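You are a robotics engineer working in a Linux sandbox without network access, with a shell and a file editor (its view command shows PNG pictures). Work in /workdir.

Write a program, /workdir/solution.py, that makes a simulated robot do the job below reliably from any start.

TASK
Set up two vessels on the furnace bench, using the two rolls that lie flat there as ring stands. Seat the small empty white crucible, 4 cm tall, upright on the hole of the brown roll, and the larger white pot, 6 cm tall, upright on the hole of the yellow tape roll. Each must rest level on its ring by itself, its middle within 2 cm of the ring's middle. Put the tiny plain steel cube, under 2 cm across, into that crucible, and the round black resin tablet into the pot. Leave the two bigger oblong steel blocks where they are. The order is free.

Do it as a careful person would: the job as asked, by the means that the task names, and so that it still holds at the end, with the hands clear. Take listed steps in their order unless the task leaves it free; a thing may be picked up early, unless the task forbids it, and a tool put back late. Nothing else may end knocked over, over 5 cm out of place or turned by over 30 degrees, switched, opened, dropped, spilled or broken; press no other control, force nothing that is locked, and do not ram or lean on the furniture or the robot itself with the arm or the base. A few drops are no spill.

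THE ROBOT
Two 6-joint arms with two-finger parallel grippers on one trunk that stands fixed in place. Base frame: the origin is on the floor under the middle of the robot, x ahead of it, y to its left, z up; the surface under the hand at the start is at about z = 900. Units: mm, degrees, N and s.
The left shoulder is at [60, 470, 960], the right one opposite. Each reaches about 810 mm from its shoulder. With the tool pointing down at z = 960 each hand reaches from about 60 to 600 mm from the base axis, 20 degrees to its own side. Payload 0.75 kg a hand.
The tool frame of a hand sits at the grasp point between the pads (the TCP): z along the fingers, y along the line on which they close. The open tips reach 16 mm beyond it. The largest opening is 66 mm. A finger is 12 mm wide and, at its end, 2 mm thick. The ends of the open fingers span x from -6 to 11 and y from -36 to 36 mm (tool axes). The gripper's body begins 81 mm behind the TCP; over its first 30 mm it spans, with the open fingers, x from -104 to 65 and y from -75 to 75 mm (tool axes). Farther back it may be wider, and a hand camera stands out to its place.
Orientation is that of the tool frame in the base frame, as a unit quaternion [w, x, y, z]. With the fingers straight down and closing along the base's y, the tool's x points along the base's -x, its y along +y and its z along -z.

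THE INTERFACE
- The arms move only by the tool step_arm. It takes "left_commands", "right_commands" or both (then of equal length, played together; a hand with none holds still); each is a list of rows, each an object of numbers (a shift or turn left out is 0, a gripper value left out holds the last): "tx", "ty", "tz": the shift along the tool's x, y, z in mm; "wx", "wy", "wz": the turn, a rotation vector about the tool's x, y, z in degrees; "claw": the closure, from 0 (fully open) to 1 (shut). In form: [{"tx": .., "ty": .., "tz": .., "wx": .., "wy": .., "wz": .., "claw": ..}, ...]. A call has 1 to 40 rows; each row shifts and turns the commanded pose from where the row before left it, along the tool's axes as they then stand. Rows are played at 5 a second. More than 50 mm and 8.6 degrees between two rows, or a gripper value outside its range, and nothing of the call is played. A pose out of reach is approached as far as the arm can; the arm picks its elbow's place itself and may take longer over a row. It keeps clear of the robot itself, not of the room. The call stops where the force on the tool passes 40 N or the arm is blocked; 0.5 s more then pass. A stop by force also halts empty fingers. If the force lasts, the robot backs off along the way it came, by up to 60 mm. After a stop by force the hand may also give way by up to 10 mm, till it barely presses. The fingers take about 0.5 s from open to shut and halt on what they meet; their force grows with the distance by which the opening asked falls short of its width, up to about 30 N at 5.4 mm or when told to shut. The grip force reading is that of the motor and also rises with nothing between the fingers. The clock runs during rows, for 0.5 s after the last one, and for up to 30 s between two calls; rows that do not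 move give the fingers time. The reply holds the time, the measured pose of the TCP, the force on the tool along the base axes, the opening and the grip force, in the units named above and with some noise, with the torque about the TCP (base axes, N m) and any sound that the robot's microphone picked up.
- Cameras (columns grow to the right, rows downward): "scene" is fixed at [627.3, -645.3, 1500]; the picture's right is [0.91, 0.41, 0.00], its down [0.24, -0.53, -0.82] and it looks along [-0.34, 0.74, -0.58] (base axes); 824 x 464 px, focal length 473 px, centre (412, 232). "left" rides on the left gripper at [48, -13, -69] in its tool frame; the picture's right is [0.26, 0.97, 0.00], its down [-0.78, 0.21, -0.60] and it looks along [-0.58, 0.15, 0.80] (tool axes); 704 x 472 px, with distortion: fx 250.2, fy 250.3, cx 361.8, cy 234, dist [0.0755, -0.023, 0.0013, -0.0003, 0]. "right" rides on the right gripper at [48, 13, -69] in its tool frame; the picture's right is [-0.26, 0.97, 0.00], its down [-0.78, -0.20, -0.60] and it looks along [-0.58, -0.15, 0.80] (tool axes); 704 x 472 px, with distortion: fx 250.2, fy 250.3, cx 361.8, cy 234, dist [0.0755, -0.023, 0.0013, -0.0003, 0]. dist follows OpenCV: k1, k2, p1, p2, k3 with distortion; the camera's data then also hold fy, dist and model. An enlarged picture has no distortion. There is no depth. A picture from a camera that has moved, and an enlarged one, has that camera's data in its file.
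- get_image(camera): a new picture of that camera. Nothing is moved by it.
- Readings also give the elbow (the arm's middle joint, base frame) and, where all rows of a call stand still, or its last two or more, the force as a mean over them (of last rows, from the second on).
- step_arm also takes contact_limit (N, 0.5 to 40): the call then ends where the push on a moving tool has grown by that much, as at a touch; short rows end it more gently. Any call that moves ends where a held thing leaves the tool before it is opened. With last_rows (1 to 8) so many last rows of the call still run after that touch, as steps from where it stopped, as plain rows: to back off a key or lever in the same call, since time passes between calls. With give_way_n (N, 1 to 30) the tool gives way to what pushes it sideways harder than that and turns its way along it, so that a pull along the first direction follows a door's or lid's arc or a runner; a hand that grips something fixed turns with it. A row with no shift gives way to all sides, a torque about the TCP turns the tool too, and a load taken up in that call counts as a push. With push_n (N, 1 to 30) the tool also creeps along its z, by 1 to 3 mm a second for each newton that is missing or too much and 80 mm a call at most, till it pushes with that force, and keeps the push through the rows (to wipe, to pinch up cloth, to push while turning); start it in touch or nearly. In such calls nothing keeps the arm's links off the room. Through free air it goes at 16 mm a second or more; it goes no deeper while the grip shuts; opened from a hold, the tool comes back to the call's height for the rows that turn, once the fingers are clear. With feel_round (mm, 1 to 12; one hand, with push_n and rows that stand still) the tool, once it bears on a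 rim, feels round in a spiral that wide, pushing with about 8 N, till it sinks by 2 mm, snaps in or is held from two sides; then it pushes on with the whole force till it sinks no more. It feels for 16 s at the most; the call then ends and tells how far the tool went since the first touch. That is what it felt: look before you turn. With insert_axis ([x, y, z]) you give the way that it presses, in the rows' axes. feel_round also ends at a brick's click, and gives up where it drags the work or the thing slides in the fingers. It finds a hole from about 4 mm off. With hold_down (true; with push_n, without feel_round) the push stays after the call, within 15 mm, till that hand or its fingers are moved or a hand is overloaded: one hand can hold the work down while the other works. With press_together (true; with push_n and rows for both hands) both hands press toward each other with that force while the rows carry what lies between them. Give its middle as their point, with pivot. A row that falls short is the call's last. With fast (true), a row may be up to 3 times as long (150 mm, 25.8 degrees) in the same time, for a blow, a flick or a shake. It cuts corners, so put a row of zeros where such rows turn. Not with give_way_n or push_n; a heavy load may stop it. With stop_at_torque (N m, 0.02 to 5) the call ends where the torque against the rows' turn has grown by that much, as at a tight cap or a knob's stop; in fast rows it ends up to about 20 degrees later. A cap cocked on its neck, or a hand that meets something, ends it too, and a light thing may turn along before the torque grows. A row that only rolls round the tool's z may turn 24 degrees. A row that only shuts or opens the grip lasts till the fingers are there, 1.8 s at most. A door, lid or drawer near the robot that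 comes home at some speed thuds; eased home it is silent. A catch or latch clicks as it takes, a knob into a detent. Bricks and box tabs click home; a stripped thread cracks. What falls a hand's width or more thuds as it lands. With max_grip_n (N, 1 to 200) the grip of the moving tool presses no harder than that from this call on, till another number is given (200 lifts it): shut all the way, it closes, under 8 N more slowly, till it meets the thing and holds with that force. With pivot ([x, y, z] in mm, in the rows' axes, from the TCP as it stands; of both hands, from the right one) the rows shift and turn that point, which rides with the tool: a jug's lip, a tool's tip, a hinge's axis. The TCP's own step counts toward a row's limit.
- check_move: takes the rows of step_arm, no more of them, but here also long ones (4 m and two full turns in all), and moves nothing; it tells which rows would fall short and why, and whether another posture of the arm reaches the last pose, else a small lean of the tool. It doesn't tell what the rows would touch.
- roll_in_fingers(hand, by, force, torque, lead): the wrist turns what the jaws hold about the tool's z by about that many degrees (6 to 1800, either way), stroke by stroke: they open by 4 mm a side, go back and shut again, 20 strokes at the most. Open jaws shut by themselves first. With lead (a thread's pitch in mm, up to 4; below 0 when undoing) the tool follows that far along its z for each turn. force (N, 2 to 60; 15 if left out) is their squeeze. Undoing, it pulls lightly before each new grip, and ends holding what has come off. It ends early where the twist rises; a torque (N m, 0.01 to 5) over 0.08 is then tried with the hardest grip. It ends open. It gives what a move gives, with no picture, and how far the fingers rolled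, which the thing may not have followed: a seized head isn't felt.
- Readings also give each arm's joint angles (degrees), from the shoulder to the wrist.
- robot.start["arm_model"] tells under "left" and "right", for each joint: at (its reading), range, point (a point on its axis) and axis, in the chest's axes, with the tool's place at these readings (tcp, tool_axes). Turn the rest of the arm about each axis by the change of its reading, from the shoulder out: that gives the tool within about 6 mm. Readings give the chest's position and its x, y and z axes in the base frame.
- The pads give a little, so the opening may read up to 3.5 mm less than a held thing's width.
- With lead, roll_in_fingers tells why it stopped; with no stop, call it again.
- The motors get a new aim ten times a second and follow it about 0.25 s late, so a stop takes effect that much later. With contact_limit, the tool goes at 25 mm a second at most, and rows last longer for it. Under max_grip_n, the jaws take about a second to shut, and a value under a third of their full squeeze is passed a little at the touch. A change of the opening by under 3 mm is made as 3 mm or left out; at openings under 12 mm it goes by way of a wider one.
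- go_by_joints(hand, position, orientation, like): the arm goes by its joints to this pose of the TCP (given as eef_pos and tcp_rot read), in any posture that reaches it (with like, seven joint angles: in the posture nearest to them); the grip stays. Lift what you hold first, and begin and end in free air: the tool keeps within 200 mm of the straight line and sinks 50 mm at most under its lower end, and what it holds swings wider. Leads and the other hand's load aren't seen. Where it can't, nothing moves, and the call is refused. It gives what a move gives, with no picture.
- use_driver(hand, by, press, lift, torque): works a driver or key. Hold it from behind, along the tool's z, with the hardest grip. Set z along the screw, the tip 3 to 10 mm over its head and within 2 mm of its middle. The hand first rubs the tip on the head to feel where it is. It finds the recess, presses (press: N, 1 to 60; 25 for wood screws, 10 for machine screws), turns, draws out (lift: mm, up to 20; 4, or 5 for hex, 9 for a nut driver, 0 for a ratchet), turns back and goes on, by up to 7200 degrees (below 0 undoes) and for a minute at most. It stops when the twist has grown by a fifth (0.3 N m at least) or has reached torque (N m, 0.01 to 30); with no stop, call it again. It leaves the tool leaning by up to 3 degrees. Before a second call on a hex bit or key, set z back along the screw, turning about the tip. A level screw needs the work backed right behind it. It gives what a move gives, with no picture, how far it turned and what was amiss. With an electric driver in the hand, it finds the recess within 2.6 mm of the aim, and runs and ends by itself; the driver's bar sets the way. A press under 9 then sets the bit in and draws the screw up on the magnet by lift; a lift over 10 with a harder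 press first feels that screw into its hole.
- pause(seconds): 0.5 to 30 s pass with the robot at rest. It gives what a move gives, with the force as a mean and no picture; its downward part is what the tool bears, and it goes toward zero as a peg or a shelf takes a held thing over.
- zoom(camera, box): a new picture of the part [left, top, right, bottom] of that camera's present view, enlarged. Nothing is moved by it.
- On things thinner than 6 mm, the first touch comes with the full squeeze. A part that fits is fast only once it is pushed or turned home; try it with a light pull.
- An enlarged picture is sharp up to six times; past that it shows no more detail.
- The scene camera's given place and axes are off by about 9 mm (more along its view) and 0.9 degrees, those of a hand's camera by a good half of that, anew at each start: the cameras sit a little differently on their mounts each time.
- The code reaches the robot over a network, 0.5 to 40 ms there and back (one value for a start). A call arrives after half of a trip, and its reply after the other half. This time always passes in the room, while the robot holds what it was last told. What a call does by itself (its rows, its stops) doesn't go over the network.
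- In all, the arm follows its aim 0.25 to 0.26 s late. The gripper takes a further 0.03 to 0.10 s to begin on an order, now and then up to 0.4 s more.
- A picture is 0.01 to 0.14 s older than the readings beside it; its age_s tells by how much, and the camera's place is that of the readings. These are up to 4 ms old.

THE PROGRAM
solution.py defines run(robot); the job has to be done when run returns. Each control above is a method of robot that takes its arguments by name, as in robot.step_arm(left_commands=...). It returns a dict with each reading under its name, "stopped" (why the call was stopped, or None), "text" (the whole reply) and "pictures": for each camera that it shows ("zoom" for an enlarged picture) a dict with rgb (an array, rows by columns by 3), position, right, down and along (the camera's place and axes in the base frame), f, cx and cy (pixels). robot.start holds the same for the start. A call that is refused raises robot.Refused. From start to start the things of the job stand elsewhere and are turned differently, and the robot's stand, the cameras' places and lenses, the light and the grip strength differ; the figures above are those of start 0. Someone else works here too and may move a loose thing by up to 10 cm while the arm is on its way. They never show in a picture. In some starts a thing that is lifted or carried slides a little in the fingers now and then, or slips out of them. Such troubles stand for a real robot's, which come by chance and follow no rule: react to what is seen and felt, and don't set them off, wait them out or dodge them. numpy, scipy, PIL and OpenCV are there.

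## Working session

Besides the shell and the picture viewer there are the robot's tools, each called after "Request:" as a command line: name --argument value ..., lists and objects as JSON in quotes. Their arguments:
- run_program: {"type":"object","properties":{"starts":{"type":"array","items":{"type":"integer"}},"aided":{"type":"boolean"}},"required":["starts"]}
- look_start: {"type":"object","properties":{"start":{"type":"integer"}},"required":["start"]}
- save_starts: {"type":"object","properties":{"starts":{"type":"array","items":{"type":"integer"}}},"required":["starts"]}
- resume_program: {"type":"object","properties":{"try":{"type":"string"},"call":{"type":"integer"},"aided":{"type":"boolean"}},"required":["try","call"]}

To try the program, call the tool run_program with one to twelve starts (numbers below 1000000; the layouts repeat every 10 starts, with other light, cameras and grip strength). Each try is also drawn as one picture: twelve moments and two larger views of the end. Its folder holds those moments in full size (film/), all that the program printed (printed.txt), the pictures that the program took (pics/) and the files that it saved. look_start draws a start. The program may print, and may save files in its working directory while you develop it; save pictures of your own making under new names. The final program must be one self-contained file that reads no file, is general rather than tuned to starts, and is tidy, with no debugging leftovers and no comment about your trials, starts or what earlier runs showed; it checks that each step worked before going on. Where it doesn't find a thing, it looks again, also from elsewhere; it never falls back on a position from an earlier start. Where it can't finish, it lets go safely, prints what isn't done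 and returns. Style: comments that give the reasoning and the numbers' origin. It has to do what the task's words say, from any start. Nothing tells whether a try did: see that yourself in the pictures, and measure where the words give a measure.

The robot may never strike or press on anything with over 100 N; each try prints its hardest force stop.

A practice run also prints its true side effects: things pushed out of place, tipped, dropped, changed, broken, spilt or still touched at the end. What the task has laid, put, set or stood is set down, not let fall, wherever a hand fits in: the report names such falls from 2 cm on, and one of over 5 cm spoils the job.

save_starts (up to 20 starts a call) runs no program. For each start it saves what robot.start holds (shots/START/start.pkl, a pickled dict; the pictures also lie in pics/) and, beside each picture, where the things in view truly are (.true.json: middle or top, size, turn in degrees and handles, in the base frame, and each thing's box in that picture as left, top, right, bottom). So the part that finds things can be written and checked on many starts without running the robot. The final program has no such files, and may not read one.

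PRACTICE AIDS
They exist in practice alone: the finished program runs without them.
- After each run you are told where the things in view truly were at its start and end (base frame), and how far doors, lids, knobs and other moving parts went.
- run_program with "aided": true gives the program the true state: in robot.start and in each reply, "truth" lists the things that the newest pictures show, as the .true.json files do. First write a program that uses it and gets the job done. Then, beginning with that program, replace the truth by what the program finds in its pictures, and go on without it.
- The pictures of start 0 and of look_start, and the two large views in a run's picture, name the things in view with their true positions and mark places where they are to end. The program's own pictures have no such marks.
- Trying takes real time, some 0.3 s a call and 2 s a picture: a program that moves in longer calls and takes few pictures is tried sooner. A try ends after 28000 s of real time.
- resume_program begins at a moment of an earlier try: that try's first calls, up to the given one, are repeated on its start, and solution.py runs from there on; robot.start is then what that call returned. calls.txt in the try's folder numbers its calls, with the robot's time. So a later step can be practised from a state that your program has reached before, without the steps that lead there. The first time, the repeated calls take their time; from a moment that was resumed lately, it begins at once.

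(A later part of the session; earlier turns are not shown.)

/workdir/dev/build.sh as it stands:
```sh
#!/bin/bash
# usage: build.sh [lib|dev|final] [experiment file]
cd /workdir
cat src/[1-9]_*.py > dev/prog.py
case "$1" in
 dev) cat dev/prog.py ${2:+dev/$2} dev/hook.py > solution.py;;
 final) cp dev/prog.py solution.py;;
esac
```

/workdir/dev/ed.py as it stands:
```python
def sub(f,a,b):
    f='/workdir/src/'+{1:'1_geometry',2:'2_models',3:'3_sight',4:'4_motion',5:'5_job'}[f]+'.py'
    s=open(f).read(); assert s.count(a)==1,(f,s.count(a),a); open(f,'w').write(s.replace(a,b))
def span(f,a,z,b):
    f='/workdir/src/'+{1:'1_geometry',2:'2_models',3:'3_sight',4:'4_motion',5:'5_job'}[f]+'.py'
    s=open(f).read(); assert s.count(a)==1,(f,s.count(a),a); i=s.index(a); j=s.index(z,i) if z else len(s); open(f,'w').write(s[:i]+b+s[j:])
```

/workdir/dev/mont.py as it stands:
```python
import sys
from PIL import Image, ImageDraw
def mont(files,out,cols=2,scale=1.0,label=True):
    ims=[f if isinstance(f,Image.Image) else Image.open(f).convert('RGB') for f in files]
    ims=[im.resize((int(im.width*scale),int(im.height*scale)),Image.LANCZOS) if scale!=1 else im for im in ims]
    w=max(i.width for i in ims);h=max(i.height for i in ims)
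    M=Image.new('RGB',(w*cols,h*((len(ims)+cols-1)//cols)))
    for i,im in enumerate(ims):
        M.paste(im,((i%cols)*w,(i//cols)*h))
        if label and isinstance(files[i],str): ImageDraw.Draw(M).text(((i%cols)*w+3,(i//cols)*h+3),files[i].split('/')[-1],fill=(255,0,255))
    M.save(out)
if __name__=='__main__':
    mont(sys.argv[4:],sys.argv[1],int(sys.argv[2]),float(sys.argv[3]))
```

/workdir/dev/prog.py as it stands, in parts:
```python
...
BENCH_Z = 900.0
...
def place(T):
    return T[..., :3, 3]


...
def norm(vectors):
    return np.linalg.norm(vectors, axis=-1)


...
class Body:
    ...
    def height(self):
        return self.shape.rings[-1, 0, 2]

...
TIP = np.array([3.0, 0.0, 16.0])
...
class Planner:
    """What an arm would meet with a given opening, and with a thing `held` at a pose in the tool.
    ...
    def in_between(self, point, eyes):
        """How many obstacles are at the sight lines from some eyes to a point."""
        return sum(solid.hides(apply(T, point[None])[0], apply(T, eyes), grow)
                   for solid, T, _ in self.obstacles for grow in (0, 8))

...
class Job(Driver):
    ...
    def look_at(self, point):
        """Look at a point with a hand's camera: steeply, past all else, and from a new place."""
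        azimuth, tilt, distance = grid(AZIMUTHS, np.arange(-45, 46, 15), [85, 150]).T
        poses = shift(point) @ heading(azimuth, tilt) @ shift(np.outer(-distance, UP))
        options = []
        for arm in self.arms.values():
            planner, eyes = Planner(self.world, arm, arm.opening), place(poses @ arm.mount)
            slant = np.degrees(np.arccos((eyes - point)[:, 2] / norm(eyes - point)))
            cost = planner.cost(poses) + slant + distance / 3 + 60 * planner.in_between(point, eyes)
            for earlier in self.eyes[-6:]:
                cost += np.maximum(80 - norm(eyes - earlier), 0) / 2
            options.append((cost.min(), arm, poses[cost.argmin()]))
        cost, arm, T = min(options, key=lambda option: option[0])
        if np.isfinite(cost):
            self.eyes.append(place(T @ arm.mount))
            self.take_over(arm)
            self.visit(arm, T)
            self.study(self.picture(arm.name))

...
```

```bash
cd /workdir; cat > dev/fin.py <<'E'
import pickle,glob,sys
for d in sorted(sum((glob.glob('runs/'+p) for p in sys.argv[1:]),[])):
    L=pickle.load(open(d+'/log.pkl','rb')); T={}
    for n,kw,r in L:
        for x in r.get('truth',[]) or []: T[x['name']]=x
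    print(d[5:],*['%s %s t%s;'%(k[:6],[int(v) for v in T[k]['centre']],T[k]['tilt']) for k in('crucible','steel section','dosing pot','resin tablet')])
E
python3 dev/fin.py '020_*' '022_*'; cd runs; for r in 022_start78 022_start88; do n=$(grep -n 'a thing has moved' $r/trace.txt | head -1 | cut -d: -f1); sed -n "$((n-14)),$((n+26))p" $r/trace.txt | cut -c1-170; echo =====; done
```

```text
020_start50 crucib [549, 8, 945] t1; steel  [549, 9, 938] t15; dosing [303, 91, 980] t0; resin  [301, 94, 965] t0;
020_start51 crucib [449, -209, 945] t1; steel  [449, -209, 939] t63; dosing [399, 13, 980] t0; resin  [395, 12, 972] t90;
020_start52 crucib [541, -131, 945] t0; steel  [541, -132, 937] t7; dosing [481, 56, 980] t0; resin  [483, 57, 965] t0;
020_start53 crucib [617, -7, 945] t3; steel  [617, -7, 937] t15; dosing [485, 41, 980] t0; resin  [481, 40, 965] t0;
020_start54 crucib [491, -143, 945] t3; steel  [492, -143, 939] t33; dosing [500, -1, 980] t0; resin  [496, -4, 965] t0;
020_start55 crucib [586, 35, 945] t3; steel  [585, 35, 937] t3; dosing [345, 144, 980] t0; resin  [344, 150, 965] t0;
020_start56 crucib [538, 5, 945] t1; steel  [538, 6, 937] t7; dosing [391, 101, 980] t0; resin  [388, 105, 965] t0;
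020_start57 crucib [511, -47, 945] t2; steel  [511, -47, 937] t8; dosing [335, 211, 980] t0; resin  [333, 215, 965] t0;
020_start58 crucib [556, 28, 945] t1; steel  [556, 29, 938] t91; dosing [457, 168, 980] t0; resin  [457, 168, 965] t0;
020_start59 crucib [546, -71, 945] t3; steel  [547, -71, 937] t3; dosing [392, -22, 980] t0; resin  [393, -21, 965] t0;
022_start60 crucib [548, 9, 945] t2; steel  [549, 9, 938] t13; dosing [306, 85, 980] t0; resin  [301, 86, 965] t0;
022_start62 crucib [542, -131, 945] t1; steel  [541, -131, 937] t7; dosing [484, 57, 980] t0; resin  [480, 61, 965] t0;
022_start63 crucib [622, -2, 944] t4; steel  [623, -3, 939] t35; dosing [485, 39, 980] t0; resin  [490, 37, 965] t0;
022_start73 crucib [621, -4, 945] t0; steel  [620, -4, 937] t6; dosing [483, 41, 980] t0; resin  [484, 40, 965] t0;
022_start75 crucib [583, 35, 945] t5; steel  [582, 35, 937] t11; dosing [344, 143, 980] t0; resin  [343, 143, 965] t0;
022_start78 crucib [628, 38, 945] t0; steel  [627, 39, 938] t90; dosing [458, 168, 980] t0; resin  [462, 171, 965] t0;
022_start88 crucib [629, 40, 945] t0; steel  [629, 40, 937] t6; dosing [456, 169, 980] t0; resin  [456, 165, 972] t90;
022_start98 crucib [629, 39, 945] t2; steel  [628, 38, 936] t5; dosing [457, 167, 980] t0; resin  [453, 170, 965] t0;
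121  INSIDE tablet 1 votes 2
121 ## left hand: the pot to the yellow roll
122 MOVE right 33 to [220. -469.9 1120.] az 0 t 0 miss [-4.3 -0.9 1.5 0.2 -2. 0.1] q [112. -0. 104. 2.] F 12 
123 CLAW left 66.0 -> 65.9 0.0
124 MOVE left 19 to [455. 6.2 978.3] az -28 t 45 miss [-10.7 -9.7 -2.2 0.2 0.3 -0.4] q [76. 38. 39. -49.] F 18 
125 LOOK left 250 brown 0.88/51; pot 0.66/236; crucib 0.56/16; block 0.74/188; second 0.91/117 | new [] | dtool [-0.6 -2. 0.7 0.1 0.1 0.1]
125  true pot [489.0, -9.0, 930.0] tilt 0 z [900.0, 960.0] est [488.7 -11.7 931.1] lean 0.1
126 MOVE left 6 to [467.5 -0.4 964.2] az -28 t 45 miss [-1. -0.3 -1.8 0.1 -0. -0.6] q [75. 38. 36. -47.] F 18 
127 MOVE left 1 to [467.5 -0.4 964.2] az -28 t 45 miss [0.3 -0.3 -0.3 -0. -0.2 -0.1] q [75. 38. 37. -48.] F 17 
128 LOOK left 250 brown 0.92/53; pot 0.60/298; crucib 0.56/27; block 0.71/178; second 0.77/83 | new [] | dtool [0.1 -1.1 -0.5 0.3 0.1 0.2]
128  true pot [489.0, -9.0, 930.0] tilt 0 z [900.0, 960.0] est [488.7 -11.6 931.1] lean 0.1
129 MOVE left 5 to [483. -8.6 946.5] az -28 t 45 miss [0.2 0.8 -0.3 0. -0.1 0.3] q [72. 38. 35. -48.] F 19 
130 LOOK left 250 brown 1.00/42; pot 0.35/363; crucib 0.25/20; block 0.68/166; second 0.94/62 | new ['pot'] | dtool [-0.2 0.3 -0.9 -0.1 -0. -0.1]
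130  true pot [489.0, -9.0, 930.0] tilt 0 z [900.0, 960.0] est [488.5 -10.9 930.4] lean 0.0
130 ## a thing has moved
131 LOOK left 250 brown 1.00/40; pot 0.94/242; crucib 0.24/21; block 0.70/166; second 0.92/66 | new [] | dtool [0. 0. -0. -0. -0. -0.]
131  true pot [489.0, -9.0, 930.0] tilt 0 z [900.0, 960.0] est [488.5 -10.8 930.5] lean 0.1
132 MOVE left 10 to [454.3 8.3 976.7] az -28 t 45 miss [-0.1 -0.2 -3.2 0.5 0.1 -0.4] q [78. 38. 37. -48.] F 20 
132 ## left hand: the pot to the yellow roll
133 CLAW left 66.0 -> 65.9 0.1
134 MOVE left 1 to [455.4 8.2 977.8] az -30 t 45 miss [0.5 0.1 -0.9 -0.1 -0.1 0.1] q [79. 37. 36. -46.] F 8 
135 LOOK left 250 brown 0.91/67; pot 0.71/264; crucib 0.56/27; block 0.70/159; second 0.97/79 | new [] | dtool [0.5 -0. 0.9 -0.1 0. -0.1]
135  true pot [489.0, -9.0, 930.0] tilt 0 z [900.0, 960.0] est [488.6 -10.8 930.5] lean 0.1
136 MOVE left 4 to [467.8 1.2 963.7] az -30 t 45 miss [-1.1 0.1 2.4 -0.6 -0.1 0.4] q [76. 37. 35. -46.] F 17 
137 MOVE left 1 to [467.8 1.2 963.7] az -30 t 45 miss [0.6 -0. 2. -0.2 0. -0.2] q [76. 36. 35. -45.] F 13 
138 MOVE left 1 to [467.8 1.2 963.7] az -30 t 45 miss [-0.9 0.1 -0.7 0.1 -0. -0.] q [76. 36. 35. -45.] F 6 
139 LOOK left 250 brown 0.89/57; pot 0.63/292; crucib 0.64/25; block 0.67/184; second 0.88/86 | new [] | dtool [-0.4 -0.5 -0.5 0. 0. -0.]
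139  true pot [489.0, -9.0, 930.0] tilt 0 z [900.0, 960.0] est [488.5 -10.7 930.6] lean 0.1
140 MOVE left 6 to [483. -7.6 946.] az -30 t 45 miss [0.1 -0.6 -0.2 0. 0.3 -0.1] q [71. 35. 35. -43.] F 18 
141 LOOK left 250 brown 1.00/45; pot 0.62/367; crucib 0.47/15; block 0.67/175; second 0.98/57 | new [] | dtool [-0.3 -0. -0.3 0. 0. 0.]
141  true pot [489.0, -9.0, 930.0] tilt 0 z [900.0, 960.0] est [488.5 -10.7 930.5] lean 0.1
142 CLAW left 0.0 -> 56.3 13.4
143 MOVE left 6 to [480.3 -7.1 971.4] az -30 t 45 miss [0. 0.7 -6.5 0.7 0.2 0.1] q [70. 33. 38. -41.] F 9 
144 LOOK left 250 brown 0.93/67; pot 0.75/334; block 0.73/110 | new [] | dtool [1. 0.2 0.5 -0.1 0. 0.1]
144  true pot [487.0, -7.0, 950.0] tilt 0 z [919.0, 980.0] est [485.6 -8.4 951.] lean 1.5
144  held [-0.3 0.1 -0.6 -0.8 -1.7 0.3]
145 MOVE left 15 to [449.1 169.7 1011.9] az -15 t 43 miss [-0.5 2. 1.7 -0.8 -0.2 -0.2] q [104. 40. 37. -54.] F 13 
146 LOOK left 250 yellow 0.88/163; brown 0.96/55; pot 0.61/334 | new [] | dtool [0.4 -0.4 -0.5 -0. -0.1 -0.2]
146  true pot [454.0, 171.0, 998.0] tilt 2 z [966.0, 1030.0] est [453.7 170. 998.3] lean 1.6
146  held [0.2 0. -0.9 -0.7 -0.3 -0.2]
147 MOVE left 3 to [450.5 168.9 1001.9] az -15 t 45 miss [-0.5 -0.7 1.7 0. -0.1 -0.3] q [105. 44. 36. -58.] F 6 
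=====
125  true pot [485.0, -11.0, 930.0] tilt 0 z [900.0, 960.0] est [482. -10.5 931.2] lean 0.2
126 MOVE left 6 to [476.4 -7.4 946.6] az -30 t 45 miss [0.6 1. 2.8 -0.3 -0.3 -0.3] q [73. 37. 34. -46.] F 19 
127 MOVE left 1 to [476.4 -7.4 946.6] az -30 t 45 miss [0.2 -0.2 0.8 0.2 -0. 0.2] q [72. 37. 35. -46.] F 19 
128 LOOK left 250 brown 0.96/50; pot 0.59/417; block 0.97/29; second 0.83/117 | new [] | dtool [-0.1 0.1 -0.6 0.1 0.1 0.1]
128  true pot [485.0, -11.0, 930.0] tilt 0 z [900.0, 960.0] est [482. -10.5 931.2] lean 0.2
129 CLAW left 0.0 -> 56.2 13.0
130 MOVE left 6 to [472.5 -6.2 972.4] az -30 t 45 miss [-1.5 0.2 -5.1 0.2 0.4 -0.1] q [72. 35. 38. -43.] F 10 
131 LOOK left 250 brown 0.92/79; pot 0.56/294; second 0.85/91 | new [] | dtool [0.8 0.1 0.2 -0.1 -0. 0.]
131  true pot [478.0, -8.0, 945.0] tilt 7 z [910.0, 980.0] est [475.2 -7.9 954.] lean 7.3
131  held [2.4 -0.1 -6. 0.1 7. -0.]
132 MOVE left 15 to [448.7 176.8 1010.7] az -60 t 52 miss [-0.6 1.4 2.1 -0.2 -0.9 0.4] q [112. -51. 30. 73.] F 9 
133 LOOK left 250 pot 0.35/296?; yellow 0.74/86; block 0.92/39; second 0.83/66 | new [] | dtool [0.3 1.1 -2. -0. 0.2 -0.1]
133  true pot [455.0, 172.0, 986.0] tilt 4 z [953.0, 1019.0] est [451.4 174. 998.1] lean 0.7
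133  held [2.4 -0.1 -6. 0.1 7. -0.]
133 ## a thing has moved
134 LOOK left 250 yellow 0.84/63; pot 0.93/231; block 0.62/34; second 0.55/66 | new [] | dtool [-0. 0. 0. -0. -0. -0.]
134  true pot [455.0, 173.0, 986.0] tilt 4 z [953.0, 1019.0] est [452.7 174.1 985.4] lean 3.4
134  held [13.4 0.8 0.7 -0.8 10.8 0.4]
135 MOVE left 7 to [445.2 185.7 1041.1] az -60 t 53 miss [-0.2 0.5 2.9 -0.1 -0.1 -0.4] q [109. -45. 35. 66.] F 10 
136 MOVE left 2 to [447.4 178.8 1023.] az -60 t 56 miss [-0.5 -1. 2. -0.1 -0.2 0.2] q [112. -58. 31. 78.] F 6 
137 LOOK left 250 yellow 0.94/36; pot 0.94/229; block 0.71/17; second 0.86/69 | new [] | dtool [0.6 0.5 -0.3 -0.2 0.1 -0.1]
137  true pot [454.0, 170.0, 1000.0] tilt 0 z [970.0, 1031.0] est [451.4 171. 999.7] lean 0.3
137  held [13.4 0.9 0.7 -0.9 10.8 0.4]
138 MOVE left 3 to [448.7 176.4 1013.] az -60 t 56 miss [0.1 -0.5 0.1 0.2 0.3 0.1] q [113. -59. 30. 79.] F 5 
139 LOOK left 250 yellow 0.98/56; pot 0.93/229; block 0.78/23; second 0.79/68 | new [] | dtool [0.1 -0.6 -0.1 -0. 0. -0.1]
139  true pot [455.0, 168.0, 988.0] tilt 0 z [958.0, 1019.0] est [452.9 168.6 987.8] lean 0.3
139  held [13.4 0.9 0.7 -1. 10.8 0.3]
140 MOVE left 1 to [448.7 176.4 1011.] az -60 t 56 miss [0.2 -0.8 -0.5 0. -0. -0.3] q [113. -61. 30. 82.] F 6 
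141 LOOK left 250 yellow 1.00/62; pot 0.93/229; block 0.88/25; second 0.84/68 | new [] | dtool [0. 0. -0.1 0. -0.1 -0.]
141  true pot [455.0, 168.0, 986.0] tilt 0 z [955.0, 1016.0] est [452.6 168.7 985.3] lean 0.1
141  held [13.4 0.9 0.7 -1.1 10.8 0.1]
142 MOVE left 7 to [446.3 178.3 996.] az -60 t 56 miss [2.7 -1.2 8.7 -1.3 -0.3 0.5] q [115. -67. 29. 87.] F 12 
144 CLAW left 66.0 -> 66.0 0.0
145 MOVE left 10 to [430.9 210.4 1030.2] az -60 t 58 miss [-0.2 0.3 4.4 -0.5 -0.5 0.1] q [119. -63. 34. 84.] F 14 
146 LOOK left 250 yellow 0.93/59; pot 0.75/240; block 0.71/28; second 0.82/62 | new [] | dtool [0.4 -0.1 -0.1 -0. -0.1 -0.1]
147 MOVE left 14 to [220. 470.1 1120.] az -0 t 0 miss [-2.8 2. 2.3 -0.3 -0.8 0.6] q [110. 5. 106. -2.] F 8 
148 LOOK scene 3360 yellow 1.00/71; brown 0.95/460; crucib 0.95/185 | new [] | dtool 
149 LOOK scene 3432 yellow 0.99/289; pot 0.99/335; stud 0.91/70 | new [] | dtool 
149 ## right hand: the crucible to the brown roll
150 CLAW right 66.0 -> 66.0 0.0
151 MOVE right 21 to [579.7 16.2 975.5] az 25 t 73 miss [-9.5 11.2 -8.4 -0.6 0.5 1.2] q [66. -92. 21. 104.] F 19 
=====
```

```bash
cd /workdir; R=runs/022_start78; python3 dev/mont.py /tmp/m.png 2 0.9 $R/o128_left.jpg $R/o130_left.jpg $R/o131_left.jpg $R/o141_left.jpg; grep -n '##' runs/022_start75/trace.txt
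```

```text
12:8 ## right hand: the cube to the crucible
18:12 ## from near by, the cube lies otherwise than was thought
24:16 ## right hand: the cube to the crucible
69:45 ## right hand: the crucible to the brown roll
108:71 ## left hand: the crucible to the brown roll
162:112 ## left hand: the pot to the yellow roll
197:135 ## left hand: the tablet to the pot
242:168 ## Both vessels are seated and filled.
```

View /tmp/m.png

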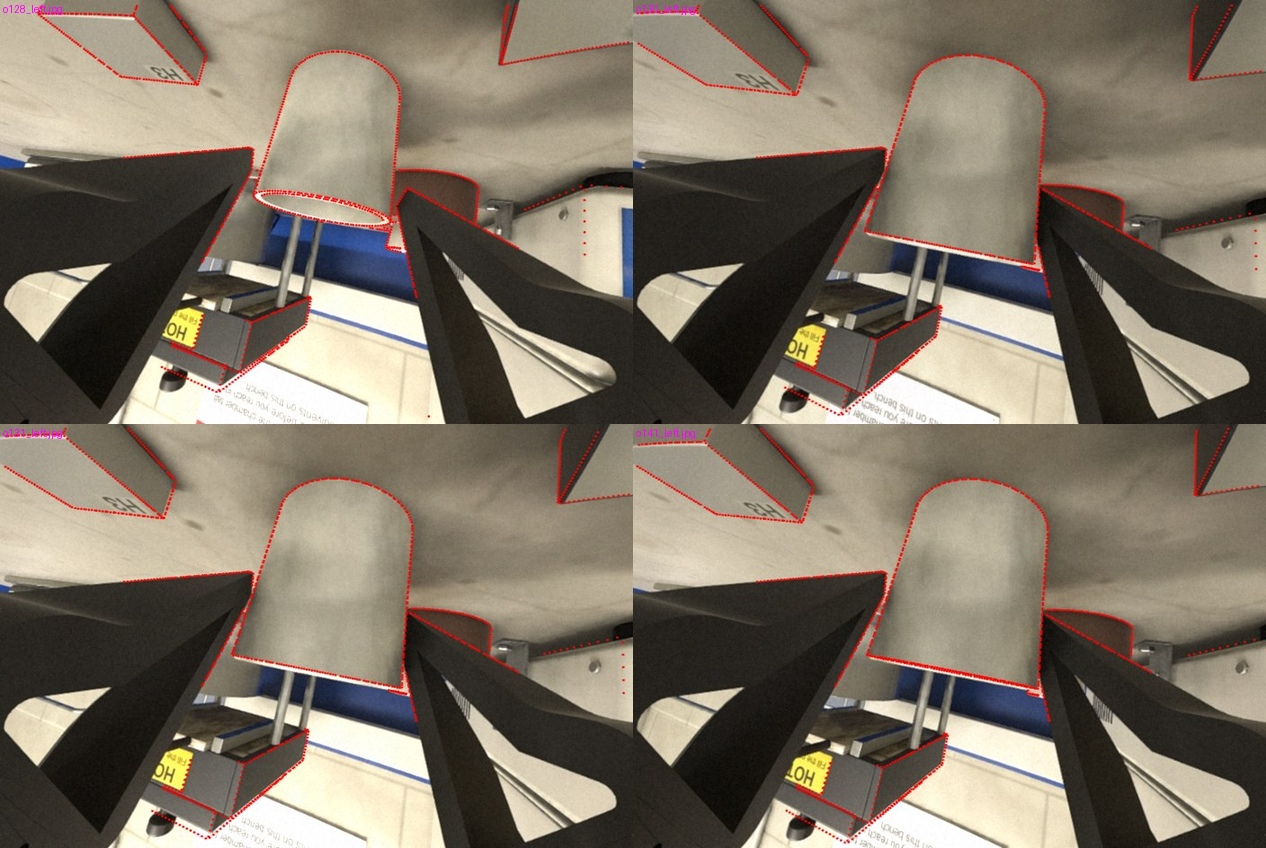

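```bash
cd /workdir; sed -n '84,161p;238,242p' runs/022_start75/trace.txt | grep -v ' held ' | cut -c1-150
```

```text
56 MOVE right 17 to [574.2 32. 999.] az 30 t 55 miss [0. -2.3 -3.3 -0.5 0.2 -0.5] q [47. -28. 37. 36.] F 29 
57 LOOK right 250 brown 0.89/292; crucib 0.78/138 | new [] | dtool [0.9 0.2 -1.5 0. -0.3 0.1]
57  true crucible [578.0, 28.0, 973.0] tilt 1 z [953.0, 994.0] est [581. 33. 973.5] lean 2.6
58 MOVE right 2 to [577. 33.5 988.4] az 30 t 58 miss [-0.8 0.6 -0.3 -0.1 0.3 0.] q [49. -31. 33. 39.] F 23 
59 LOOK right 250 brown 0.89/311; crucib 0.78/139 | new [] | dtool [0.2 0.1 -0.1 0. -0.1 0.]
59  true crucible [580.0, 33.0, 967.0] tilt 2 z [946.0, 989.0] est [582.5 37.8 967.4] lean 0.3
60 MOVE right 4 to [581. 35.8 971.4] az 30 t 58 miss [0.5 -0.1 -0.8 -0.2 -0.2 0.1] q [49. -33. 31. 41.] F 21 
61 LOOK right 250 brown 0.82/373; crucib 0.82/90 | new [] | dtool [0.3 -0.1 -0. -0.1 -0. -0.]
61  true crucible [586.0, 34.0, 950.0] tilt 2 z [929.0, 971.0] est [588.6 39.7 949.2] lean 1.8
62 MOVE right 6 to [579. 33.7 957.2] az 30 t 56 miss [0.9 1.3 8.7 0.4 -0.6 0.5] q [49. -31. 31. 39.] F 28 
64 CLAW right 59.4 -> 59.3 0.1
65 MOVE right 9 to [547.9 15.9 991.1] az 31 t 56 miss [-0.4 0.6 -5.2 -0.5 0.2 -0.] q [64. -36. 28. 45.] F 27 
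66 LOOK right 250 brown 0.83/252; crucib 0.68/129 | new [] | dtool [-0.4 -0.8 0. 0.1 0. -0.]
66  true crucible [584.0, 34.0, 945.0] tilt 6 z [922.0, 968.0] est [585.6 38.7 945.3] lean 6.9
67 MOVE right 21 to [220. -470. 1120.] az -0 t 0 miss [-4.8 -0.1 4.1 1.2 -2. 0.2] q [111. 0. 105. 1.] F 8 
68 MOVE left 15 to [319.1 184.2 992.1] az -75 t 15 miss [-3.6 -4.9 0.1 0.8 -0.8 -0.3] q [83. 4. 96. 22.] F 18 
69 LOOK left 250 yellow 0.85/307; brown 1.00/25; tablet 0.72/67; block 0.94/69; second 0.50/32 | new [] | dtool [1.9 -0. -0.8 -0.2 0. -0.4]
70 MOVE left 18 to [548.2 64.3 1016.1] az 180 t 45 miss [-3.2 -5.6 -6.5 0.2 0.4 -0.2] q [49. 33. 66. 120.] F 28 
71 LOOK left 250 brown 0.96/217; crucib 0.82/123 | new [] | dtool [0.4 -0.9 3.5 0.1 -0.3 -0.1]
71  INSIDE cube 1 votes 3
71 ## left hand: the crucible to the brown roll
72 CLAW left 66.0 -> 65.9 0.1
73 MOVE left 28 to [540.1 46.4 992.4] az -14 t 55 miss [-2.3 1.4 -7.2 0.5 0.8 -0.1] q [70. 48. 44. -65.] F 5 
74 LOOK left 250 brown 0.84/255; crucib 0.75/137 | new [] | dtool [-0.3 0.5 -1.1 0.3 0.1 0.]
74  true crucible [584.0, 34.0, 945.0] tilt 6 z [922.0, 968.0] est [585.8 39.1 944.9] lean 6.9
75 MOVE left 5 to [556.2 43.6 980.8] az -14 t 55 miss [-1.1 -0.9 1.3 -0.7 -0. -0.2] q [66. 48. 42. -65.] F 22 
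76 LOOK left 250 brown 0.87/294; crucib 0.77/162 | new [] | dtool [0. 0.1 -0. 0.1 -0. 0.]
76  true crucible [584.0, 34.0, 945.0] tilt 6 z [922.0, 968.0] est [585.8 39.1 944.8] lean 6.9
77 MOVE left 1 to [556.2 43.7 980.8] az -14 t 55 miss [0.6 0.2 1. -0.2 0. 0.2] q [66. 48. 43. -64.] F 24 
78 LOOK left 250 brown 0.86/296; crucib 0.79/163 | new [] | dtool [-0.1 -0. 0.2 0. -0. 0.]
78  true crucible [584.0, 34.0, 945.0] tilt 6 z [922.0, 968.0] est [585.8 39.1 944.8] lean 6.9
79 MOVE left 6 to [576.4 39.8 966.6] az -14 t 55 miss [-0.6 0. 1.9 0.1 -0.1 -0.1] q [61. 46. 42. -62.] F 24 
80 MOVE left 1 to [576.4 39.8 966.6] az -14 t 55 miss [0.1 -0.1 1.9 -0.2 -0.1 -0.] q [61. 46. 42. -62.] F 13 
81 MOVE left 1 to [576.4 39.8 966.6] az -14 t 55 miss [0.7 0.2 -2. 0.2 0.1 -0.1] q [60. 46. 42. -61.] F 25 
82 MOVE left 1 to [576.4 39.8 966.6] az -14 t 55 miss [0.7 0.3 -1.4 0.2 -0. 0.1] q [60. 46. 42. -62.] F 3 
83 LOOK left 250 brown 0.83/319; crucib 0.74/198 | new [] | dtool [0.3 -0.4 0.4 0.1 0. 0.]
83  true crucible [584.0, 34.0, 945.0] tilt 6 z [922.0, 968.0] est [585.8 39.1 944.8] lean 6.9
84 CLAW left 0.0 -> 42.1 13.4
85 MOVE left 6 to [571.9 40.3 991.4] az -14 t 55 miss [0.5 -1.7 -7.1 -0.1 0.4 -0.1] q [59. 44. 44. -59.] F 14 
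86 LOOK left 250 brown 0.98/288; crucib 0.71/243 | new [] | dtool [-0.3 0.2 -0.4 0.1 -0.1 0.]
86  true crucible [579.0, 33.0, 963.0] tilt 6 z [940.0, 985.0] est [579.5 38.3 962.7] lean 6.9
87 MOVE left 2 to [572.7 43. 999.3] az -15 t 50 miss [0.1 1.3 -5.6 0.4 0.6 0.3] q [55. 30. 48. -48.] F 9 
88 LOOK left 250 brown 0.99/269; crucib 0.72/246 | new [] | dtool [-0.6 -0.3 -0. 0.1 0. 0.]
88  true crucible [577.0, 37.0, 972.0] tilt 2 z [950.0, 993.0] est [577.2 42.2 971.9] lean 0.7
89 MOVE left 2 to [575.5 42.2 989.3] az -15 t 50 miss [0.3 0.9 4.5 -0.2 0. 0.2] q [54. 30. 47. -48.] F 27 
90 MOVE left 1 to [575.5 42.2 989.3] az -15 t 50 miss [-0.2 -0.6 2.1 -0.1 -0.3 -0.1] q [55. 31. 47. -49.] F 8 
91 MOVE left 1 to [575.5 42.2 989.3] az -15 t 50 miss [0.1 -0.4 -0.5 0.2 0.1 -0.3] q [55. 30. 47. -48.] F 22 
92 LOOK left 250 brown 1.00/282; crucib 0.73/243 | new [] | dtool [0. 0.1 -0.1 0. -0. 0.]
92  true crucible [581.0, 35.0, 967.0] tilt 1 z [946.0, 988.0] est [580.8 40.4 967.] lean 0.2
93 MOVE left 4 to [579.4 41.2 972.3] az -15 t 50 miss [-0.4 1.3 -0.2 -0.3 0.2 0.1] q [56. 31. 45. -50.] F 10 
94 LOOK left 250 brown 0.97/264; crucib 0.66/191 | new [] | dtool [0.2 0.2 0.2 0. -0. 0.]
94  true crucible [584.0, 36.0, 950.0] tilt 2 z [929.0, 971.0] est [584.4 40.8 950.5] lean 0.2
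95 MOVE left 7 to [577. 43.2 957.3] az -15 t 50 miss [-0.3 -1.1 9.8 -0.4 -1. -0.] q [59. 34. 43. -53.] F 21 
97 CLAW left 59.4 -> 59.7 0.0
98 MOVE left 9 to [543.8 51.4 996.2] az -15 t 51 miss [-1.5 0.5 -2.8 0. -0.1 -0.2] q [69. 38. 42. -58.] F 26 
99 LOOK left 250 brown 0.87/267; crucib 0.78/136 | new [] | dtool [0.7 -0.2 -1.1 0. 0. -0.]
99  true crucible [583.0, 35.0, 945.0] tilt 5 z [922.0, 967.0] est [586. 39.2 944.6] lean 3.8
100 MOVE left 18 to [300.1 149.4 992.1] az -30 t 15 miss [1.3 2.7 2.4 0.1 -0.5 -0.1] q [79. -8. 98. -22.] F 21 
101 LOOK left 250 yellow 0.96/301; brown 0.93/43; block 0.92/106 | new [] | dtool [-0.5 -0.1 -0.7 -0.2 -0.1 0.]
102 MOVE left 18 to [372.6 430.9 983.6] az -135 t 30 miss [1. 0.4 3.1 -0.8 0.1 0.5] q [124. 28. 63. 96.] F 7 
103 LOOK left 250 stud 0.92/158; second 0.92/211 | new [] | dtool [1.3 2.1 1. 0.2 0.1 -0.]
104 MOVE left 39 to [290.1 445. 992.1] az 90 t 15 miss [-3.9 -2.4 -4.3 -0.2 0.9 -0.3] q [128. -19. 78. -82.] F 12 
105 LOOK left 250 stud 0.79/132; second 0.89/85 | new [] | dtool [-1.4 -1.8 -1.1 -0.3 -0.1 0.2]
106 MOVE left 21 to [305. 119.7 992.1] az -15 t 15 miss [-0.1 0.6 0.8 0.7 -0.7 0.4] q [72. -11. 99. -38.] F 21 
107 LOOK left 250 yellow 0.89/270; brown 0.90/52; tablet 0.82/93; block 0.92/96 | new [] | dtool [-0.9 -0.9 0. -0.2 0.1 0.1]
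108 MOVE left 37 to [369.7 520.9 983.6] az 180 t 30 miss [1.5 3.7 1.2 -0.3 0.2 -0.8] q [133. -15. 43. -160.] F 8 
109 LOOK left 250 second 0.96/144 | new [] | dtool [1.7 1.4 0. -0. -0. -0.]
111 MOVE left 65 to [377.9 325.9 983.6] az 180 t 30 miss [-4.9 -9.3 0.8 -0.4 -1. -0.8] q [127. 21. 46. 130.] F 13 
112 LOOK left 250 yellow 0.89/73; block 0.45/11 | new ['pot'] | dtool [0.2 0.6 -3.3 0.3 0. 0.]
112  true pot [400.0, 307.0, 930.0] tilt 0 z [900.0, 960.0] est [401.8 312.1 930.1] lean 0.0
163  INSIDE tablet 1 votes 2
166 MOVE left 82 to [220. 470. 1120.] az -0 t 0 miss [-3.6 4. 3.8 -0.8 -0.4 0.1] q [110. -4. 107. -0.] F 9 
167 LOOK scene 3242 brown 0.90/238; crucib 0.87/120 | new [] | dtool 
168 LOOK scene 3366 yellow 0.98/303; pot 0.99/287 | new [] | dtool 
168 ## Both vessels are seated and filled.
```

```bash
cd /workdir; python3 - <<'E'
import sys; sys.path.insert(0,'dev')
from ed import *
sub(5,'''        options = []
        for arm in self.arms.values():
            planner, eyes = Planner(self.world, arm, arm.opening), place(poses @ arm.mount)
            slant = np.degrees(np.arccos((eyes - point)[:, 2] / norm(eyes - point)))
            cost = planner.cost(poses) + slant + distance / 3 + 60 * planner.in_between(point, eyes)
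''','''        # What is missing may stand anywhere, so the fingertips had better stay above its height.
        tallest = max(thing.height * thing.missing for thing in self.things.values())
        too_low = np.maximum(BENCH_Z + tallest + 2 * TIP[2] - place(poses)[:, 2], 0)
        options = []
        for arm in self.arms.values():
            planner, eyes = Planner(self.world, arm, arm.opening), place(poses @ arm.mount)
            slant = np.degrees(np.arccos((eyes - point)[:, 2] / norm(eyes - point)))
            cost = planner.cost(poses) + 60 * planner.in_between(point, eyes)
            cost += slant + distance / 3 + 3 * too_low
''')
E
dev/build.sh dev; awk 'length>100' dev/prog.py; python3 -c "import sys; sys.path.insert(0,'dev'); import prog"
```

```text
(no output)
```

Request:
run_program --starts '[75,85,67,77,64,69]' --aided true

```text
start 75: the program ran to its end; ended at 289 s after 178 calls; force stops 0; side effects: none; picture: runs/023_start75/film.png
truly, at the start (base frame, mm): crucible middle [465.0, -211.0, 920.0], turned -30.0 degrees; emery cloth roll middle [584.0, 34.0, 920.0], turned 83.0 degrees; dosing pot middle [400.0, 307.0, 930.0], turned 91.0 degrees; tape roll middle [345.0, 143.0, 925.0], turned 83.0 degrees; steel section middle [371.0, -150.0, 907.0], turned -164.0 degrees; resin tablet middle [282.0, 10.0, 911.0], turned -15.0 degrees; steel test block middle [389.0, 50.0, 908.0], turned -80.0 degrees; steel test block middle [389.0, -100.0, 908.0], turned -100.0 degrees; curing oven door middle [439.0, 383.0, 1207.0], turned to 0.0 degrees (shut 0.0, open 110.0); glued stud pair middle [320.0, 400.0, 938.0], turned 90.0 degrees; quench furnace drop gate middle [638.0, -220.0, 1083.0], slid to 0.0 (shut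 0.0, open 122.0); quench furnace heat switch middle [505.0, -422.0, 966.0], turned to 0.0 degrees (shut 0.0, open 90.0); quench furnace lid middle [681.0, -220.0, 1166.0], turned to -0.0 degrees (shut 0.0, open 100.0); quench pot middle [635.0, -220.0, 968.0], turned 90.0 degrees
truly, at the end (base frame, mm): crucible middle [583.0, 34.0, 944.0], turned 15.0 degrees; emery cloth roll middle [583.0, 34.0, 920.0], turned 83.0 degrees; dosing pot middle [346.0, 144.0, 980.0], turned 60.0 degrees; tape roll middle [345.0, 143.0, 925.0], turned 83.0 degrees; steel section middle [583.0, 34.0, 937.0], turned -135.0 degrees; resin tablet middle [346.0, 140.0, 965.0], turned -130.0 degrees; glued stud pair middle [330.0, 500.0, 938.0], turned 90.0 degrees; glued stud pair middle [320.0, 400.0, 938.0], turned 90.0 degrees; curing oven door middle [439.0, 383.0, 1207.0], turned to 0.0 degrees (shut 0.0, open 110.0); quench furnace heat switch middle [505.0, -422.0, 966.0], turned to 0.0 degrees (shut 0.0, open 90.0)
truly, parts that move: curing oven door turns from 0 (shut) to 110 (open) degrees: 0 at the start, 0 to 0 on the way, 0 at the end; quench furnace drop gate slides from 0 (shut) to 122 (open) mm: 0 at the start, 0 to 0 on the way, 0 at the end; quench furnace heat switch turns from 0 (shut) to 90 (open) degrees: 0 at the start, 0 to 0 on the way, 0 at the end; quench furnace lid turns from 0 (shut) to 100 (open) degrees: -0 at the start, -0 to -0 on the way, -0 at the end; curing oven heat dial turns from 0 (shut) to 180 (open) degrees: 0 at the start, 0 to 0 on the way, 0 at the end; curing oven power switch turns from 0 (shut) to 90 (open) degrees: 0 at the start, 0 to 0 on the way, 0 at the end
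right hand: the cube to the crucible
from near by, the cube lies otherwise than was thought
right hand: the cube to the crucible
right hand: the crucible to the brown roll
left hand: the pot to the yellow roll
left hand: the tablet to the pot
the left arm stopped: stopped in row 6 (left hand): the held thing left the
the tablet has slipped out of the fingers
left hand: the tablet to the pot
the left arm stopped: stopped in row 12 (left hand): the held thing left th
the tablet has slipped out of the fingers
left hand: the tablet to the pot
the left arm stopped: stopped in row 6 (left hand): the held thing left the
the tablet has slipped out of the fingers
left hand: the tablet to the pot
Both vessels are seated and filled.
calls 179 real 557 cpu 60

start 85: the program ran to its end; ended at 168 s after 103 calls; force stops 0; side effects: none; picture: runs/023_start85/film.png
truly, at the start (base frame, mm): crucible middle [465.0, -211.0, 920.0], turned -30.0 degrees; emery cloth roll middle [584.0, 34.0, 920.0], turned 83.0 degrees; dosing pot middle [400.0, 307.0, 930.0], turned 91.0 degrees; tape roll middle [345.0, 143.0, 925.0], turned 83.0 degrees; steel section middle [371.0, -150.0, 907.0], turned -164.0 degrees; resin tablet middle [282.0, 10.0, 911.0], turned -15.0 degrees; steel test block middle [389.0, -100.0, 908.0], turned -100.0 degrees; steel test block middle [389.0, 50.0, 908.0], turned -80.0 degrees; curing oven door middle [439.0, 383.0, 1207.0], turned to 0.0 degrees (shut 0.0, open 110.0); glued stud pair middle [320.0, 400.0, 938.0], turned 90.0 degrees; quench furnace drop gate middle [638.0, -220.0, 1083.0], slid to 0.0 (shut 0.0, open 122.0); quench furnace lid middle [681.0, -220.0, 1166.0], turned to -0.0 degrees (shut 0.0, open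 100.0); quench pot middle [635.0, -220.0, 968.0], turned 90.0 degrees; glued stud pair middle [330.0, 500.0, 938.0], turned 90.0 degrees
truly, at the end (base frame, mm): crucible middle [584.0, 34.0, 945.0], turned 13.0 degrees; emery cloth roll middle [584.0, 34.0, 920.0], turned 83.0 degrees; dosing pot middle [344.0, 144.0, 980.0], turned 60.0 degrees; tape roll middle [345.0, 143.0, 925.0], turned 83.0 degrees; resin tablet middle [343.0, 149.0, 965.0], turned -123.0 degrees; glued stud pair middle [330.0, 500.0, 938.0], turned 90.0 degrees; glued stud pair middle [320.0, 400.0, 938.0], turned 90.0 degrees; curing oven door middle [439.0, 383.0, 1207.0], turned to 0.0 degrees (shut 0.0, open 110.0); quench furnace heat switch middle [505.0, -422.0, 966.0], turned to 0.0 degrees (shut 0.0, open 90.0)
truly, parts that move: curing oven door turns from 0 (shut) to 110 (open) degrees: 0 at the start, 0 to 0 on the way, 0 at the end; quench furnace drop gate slides from 0 (shut) to 122 (open) mm: 0 at the start, 0 to 0 on the way, 0 at the end; quench furnace lid turns from 0 (shut) to 100 (open) degrees: -0 at the start, -0 to -0 on the way, -0 at the end; curing oven power switch turns from 0 (shut) to 90 (open) degrees: 0 at the start, 0 to 0 on the way, 0 at the end; curing oven heat dial turns from 0 (shut) to 180 (open) degrees: -0 at the start, -0 to -0 on the way, -0 at the end; quench furnace heat switch turns from 0 (shut) to 90 (open) degrees: 0 at the start, 0 to 0 on the way, 0 at the end
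right hand: the cube to the crucible
right hand: the crucible to the brown roll
left hand: the pot to the yellow roll
left hand: the tablet to the pot
Both vessels are seated and filled.
calls 104 real 342 cpu 36

start 67: the program ran to its end; ended at 160 s after 114 calls; force stops 0; side effects: none; picture: runs/023_start67/film.png
truly, at the start (base frame, mm): crucible middle [351.0, -197.0, 920.0], turned 15.0 degrees; emery cloth roll middle [510.0, -48.0, 920.0], turned 49.0 degrees; dosing pot middle [350.0, 333.0, 930.0], turned 90.0 degrees; tape roll middle [334.0, 211.0, 925.0], turned -89.0 degrees; steel section middle [427.0, -300.0, 907.0], turned 125.0 degrees; resin tablet middle [317.0, -90.0, 911.0], turned 167.0 degrees; steel test block middle [390.0, -99.0, 908.0], turned -100.0 degrees; steel test block middle [390.0, 51.0, 908.0], turned -80.0 degrees; quench furnace heat switch middle [555.0, -272.0, 966.0], turned to 0.0 degrees (shut 0.0, open 90.0); quench furnace drop gate middle [688.0, -70.0, 1083.0], slid to 0.0 (shut 0.0, open 122.0)
truly, at the end (base frame, mm): crucible middle [511.0, -47.0, 945.0], turned -32.0 degrees; emery cloth roll middle [510.0, -47.0, 920.0], turned 49.0 degrees; dosing pot middle [336.0, 211.0, 980.0], turned 62.0 degrees; tape roll middle [334.0, 211.0, 925.0], turned -89.0 degrees; steel section middle [511.0, -48.0, 937.0], turned -167.0 degrees; resin tablet middle [336.0, 212.0, 965.0], turned 167.0 degrees; glued stud pair middle [370.0, 550.0, 938.0], turned 90.0 degrees; curing oven door middle [489.0, 533.0, 1207.0], turned to 0.0 degrees (shut 0.0, open 110.0); glued stud pair middle [380.0, 650.0, 938.0], turned 90.0 degrees; quench furnace heat switch middle [555.0, -272.0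, 966.0], turned to 0.0 degrees (shut 0.0, open 90.0)
truly, parts that move: quench furnace heat switch turns from 0 (shut) to 90 (open) degrees: 0 at the start, 0 to 0 on the way, 0 at the end; quench furnace drop gate slides from 0 (shut) to 122 (open) mm: 0 at the start, 0 to 0 on the way, 0 at the end; curing oven door turns from 0 (shut) to 110 (open) degrees: 0 at the start, 0 to 0 on the way, 0 at the end; curing oven power switch turns from 0 (shut) to 90 (open) degrees: 0 at the start, 0 to 0 on the way, 0 at the end; quench furnace lid turns from 0 (shut) to 100 (open) degrees: -0 at the start, -0 to -0 on the way, -0 at the end; curing oven heat dial turns from 0 (shut) to 180 (open) degrees: 0 at the start, 0 to 0 on the way, 0 at the end
right hand: the cube to the crucible
right hand: the crucible to the brown roll
left hand: the tablet to the pot
left hand: the pot to the yellow roll
Both vessels are seated and filled.
calls 115 real 342 cpu 32

start 77: the program ran to its end; ended at 188 s after 124 calls; force stops 0; side effects: none; picture: runs/023_start77/film.png
truly, at the start (base frame, mm): crucible middle [351.0, -197.0, 920.0], turned 15.0 degrees; emery cloth roll middle [510.0, -48.0, 920.0], turned 49.0 degrees; dosing pot middle [350.0, 333.0, 930.0], turned 90.0 degrees; tape roll middle [334.0, 211.0, 925.0], turned -89.0 degrees; steel section middle [427.0, -300.0, 907.0], turned 125.0 degrees; resin tablet middle [317.0, -90.0, 911.0], turned 167.0 degrees; steel test block middle [390.0, -99.0, 908.0], turned -100.0 degrees; steel test block middle [390.0, 51.0, 908.0], turned -80.0 degrees; quench furnace heat switch middle [555.0, -272.0, 966.0], turned to 0.0 degrees (shut 0.0, open 90.0); quench furnace drop gate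 middle [688.0, -70.0, 1083.0], slid to 0.0 (shut 0.0, open 122.0)
truly, at the end (base frame, mm): crucible middle [511.0, -47.0, 945.0], turned -33.0 degrees; emery cloth roll middle [511.0, -47.0, 920.0], turned 49.0 degrees; dosing pot middle [336.0, 211.0, 980.0], turned 61.0 degrees; tape roll middle [334.0, 210.0, 925.0], turned -89.0 degrees; steel section middle [510.0, -47.0, 937.0], turned -168.0 degrees; resin tablet middle [338.0, 208.0, 965.0], turned 169.0 degrees; glued stud pair middle [370.0, 550.0, 938.0], turned 90.0 degrees; curing oven door middle [489.0, 533.0, 1207.0], turned to 0.0 degrees (shut 0.0, open 110.0); glued stud pair middle [380.0, 650.0, 938.0], turned 90.0 degrees; quench furnace heat switch middle [555.0, -272.0, 966.0], turned to 0.0 degrees (shut 0.0, open 90.0)
truly, parts that move: quench furnace heat switch turns from 0 (shut) to 90 (open) degrees: 0 at the start, 0 to 0 on the way, 0 at the end; quench furnace drop gate slides from 0 (shut) to 122 (open) mm: 0 at the start, 0 to 0 on the way, 0 at the end; curing oven door turns from 0 (shut) to 110 (open) degrees: 0 at the start, 0 to 0 on the way, 0 at the end; curing oven heat dial turns from 0 (shut) to 180 (open) degrees: -0 at the start, -0 to -0 on the way, -0 at the end; curing oven power switch turns from 0 (shut) to 90 (open) degrees: -0 at the start, -0 to -0 on the way, -0 at the end; quench furnace lid turns from 0 (shut) to 100 (open) degrees: -0 at the start, -0 to -0 on the way, -0 at the end
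right hand: the cube to the crucible
right hand: the crucible to the brown roll
left hand: the tablet to the pot
from near by, the tablet lies otherwise than was thought
left hand: the tablet to the pot
left hand: the pot to the yellow roll
Both vessels are seated and filled.
calls 125 real 394 cpu 40

start 64: the program ran to its end; ended at 196 s after 129 calls; force stops 0; side effects: none; picture: runs/023_start64/film.png
truly, at the start (base frame, mm): crucible middle [367.0, -331.0, 920.0], turned 77.0 degrees; emery cloth roll middle [490.0, -144.0, 920.0], turned 77.0 degrees; dosing pot middle [411.0, 138.0, 930.0], turned -137.0 degrees; tape roll middle [500.0, -2.0, 925.0], turned -101.0 degrees; steel section middle [537.0, -311.0, 907.0], turned 143.0 degrees; resin tablet middle [364.0, -131.0, 911.0], turned -86.0 degrees; glued stud pair middle [380.0, 450.0, 938.0], turned 90.0 degrees; curing oven door middle [489.0, 333.0, 1207.0], turned to 0.0 degrees (shut 0.0, open 110.0); steel test block middle [390.0, -226.0, 908.0], turned -100.0 degrees; glued stud pair middle [370.0, 350.0, 938.0], turned 90.0 degrees; curing oven power switch middle [485.0, 519.0, 962.0], turned to -0.0 degrees (shut 0.0, open 90.0); curing oven heat dial middle [485.0, 401.0, 962.0], turned to -0.0 degrees (shut 0.0, open 180.0); steel test block middle [390.0, -76.0, 908.0], turned -80.0 degrees; quench furnace drop gate middle [688.0, -270.0, 1083.0], slid to 0.0 (shut 0.0, open 122.0); quench pot middle [685.0, -270.0, 968.0], turned 90.0 degrees; quench furnace lid middle [731.0, -270.0, 1166.0], turned to -0.0 degrees (shut 0.0, open 100.0)
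truly, at the end (base frame, mm): crucible middle [490.0, -143.0, 945.0], turned 78.0 degrees; emery cloth roll middle [490.0, -144.0, 920.0], turned 77.0 degrees; dosing pot middle [501.0, -3.0, 980.0], turned -152.0 degrees; tape roll middle [500.0, -2.0, 925.0], turned -101.0 degrees; steel section middle [490.0, -143.0, 938.0], turned 5.0 degrees; resin tablet middle [497.0, -7.0, 972.0], turned 133.0 degrees; glued stud pair middle [380.0, 450.0, 938.0], turned 90.0 degrees; glued stud pair middle [370.0, 350.0, 938.0], turned 90.0 degrees; curing oven door middle [489.0, 333.0, 1207.0], turned to 0.0 degrees (shut 0.0, open 110.0); steel test block middle [390.0, -226.0, 908.0], turned -100.0 degrees; quench furnace heat switch middle [555.0, -472.0, 966.0], turned to -0.0 degrees (shut 0.0, open 90.0)
truly, parts that move: curing oven door turns from 0 (shut) to 110 (open) degrees: 0 at the start, 0 to 0 on the way, 0 at the end; curing oven power switch turns from 0 (shut) to 90 (open) degrees: -0 at the start, -0 to -0 on the way, -0 at the end; curing oven heat dial turns from 0 (shut) to 180 (open) degrees: -0 at the start, -0 to -0 on the way, -0 at the end; quench furnace drop gate slides from 0 (shut) to 122 (open) mm: 0 at the start, 0 to 0 on the way, 0 at the end; quench furnace lid turns from 0 (shut) to 100 (open) degrees: -0 at the start, -0 to -0 on the way, -0 at the end; quench furnace heat switch turns from 0 (shut) to 90 (open) degrees: -0 at the start, -0 to -0 on the way, -0 at the end
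right hand: the cube to the crucible
from near by, the cube lies otherwise than was thought
right hand: the cube to the crucible
right hand: the crucible to the brown roll
left hand: the tablet to the pot
right hand: the pot to the yellow roll
Both vessels are seated and filled.
calls 130 real 399 cpu 37

start 69: the program ran to its end; ended at 158 s after 107 calls; force stops 0; side effects: none; picture: runs/023_start69/film.png
truly, at the start (base frame, mm): crucible middle [381.0, -507.0, 920.0], turned 26.0 degrees; emery cloth roll middle [545.0, -71.0, 920.0], turned 178.0 degrees; dosing pot middle [428.0, 173.0, 930.0], turned -57.0 degrees; tape roll middle [392.0, -21.0, 925.0], turned 61.0 degrees; steel section middle [473.0, -476.0, 907.0], turned -109.0 degrees; resin tablet middle [330.0, -304.0, 911.0], turned 168.0 degrees; glued stud pair middle [380.0, 450.0, 938.0], turned 90.0 degrees; curing oven door middle [489.0, 333.0, 1207.0], turned to 0.0 degrees (shut 0.0, open 110.0); steel test block middle [390.0, -279.0, 908.0], turned -100.0 degrees; glued stud pair middle [370.0, 350.0, 938.0], turned 90.0 degrees; curing oven power switch middle [485.0, 519.0, 962.0], turned to 0.0 degrees (shut 0.0, open 90.0); curing oven heat dial middle [485.0, 401.0, 962.0], turned to 0.0 degrees (shut 0.0, open 180.0); steel test block middle [390.0, -129.0, 908.0], turned -80.0 degrees; quench furnace heat switch middle [555.0, -472.0, 966.0], turned to -0.0 degrees (shut 0.0, open 90.0); quench furnace drop gate middle [688.0, -270.0, 1083.0], slid to 0.0 (shut 0.0, open 122.0); quench pot middle [685.0, -270.0, 968.0], turned 90.0 degrees
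truly, at the end (base frame, mm): crucible middle [543.0, -72.0, 945.0], turned 54.0 degrees; emery cloth roll middle [544.0, -72.0, 920.0], turned 178.0 degrees; dosing pot middle [393.0, -22.0, 980.0], turned -116.0 degrees; tape roll middle [392.0, -21.0, 925.0], turned 61.0 degrees; steel section middle [544.0, -72.0, 938.0], turned -152.0 degrees; resin tablet middle [396.0, -17.0, 965.0], turned -160.0 degrees; glued stud pair middle [370.0, 350.0, 938.0], turned 90.0 degrees; curing oven door middle [489.0, 333.0, 1207.0], turned to 0.0 degrees (shut 0.0, open 110.0); steel test block middle [390.0, -279.0, 908.0], turned -100.0 degrees; quench furnace heat switch middle [555.0, -472.0, 966.0], turned to -0.0 degrees (shut 0.0, open 90.0); steel test block middle [390.0, -129.0, 908.0], turned -80.0 degrees
truly, parts that move: curing oven door turns from 0 (shut) to 110 (open) degrees: 0 at the start, 0 to 0 on the way, 0 at the end; curing oven power switch turns from 0 (shut) to 90 (open) degrees: 0 at the start, 0 to 0 on the way, 0 at the end; curing oven heat dial turns from 0 (shut) to 180 (open) degrees: 0 at the start, 0 to 0 on the way, 0 at the end; quench furnace heat switch turns from 0 (shut) to 90 (open) degrees: -0 at the start, -0 to -0 on the way, -0 at the end; quench furnace drop gate slides from 0 (shut) to 122 (open) mm: 0 at the start, 0 to 0 on the way, 0 at the end; quench furnace lid turns from 0 (shut) to 100 (open) degrees: -0 at the start, -0 to -0 on the way, -0 at the end
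right hand: the cube to the crucible
right hand: the crucible to the brown roll
left hand: the pot to the yellow roll
right hand: the tablet to the pot
Both vessels are seated and filled.
calls 108 real 335 cpu 33
```

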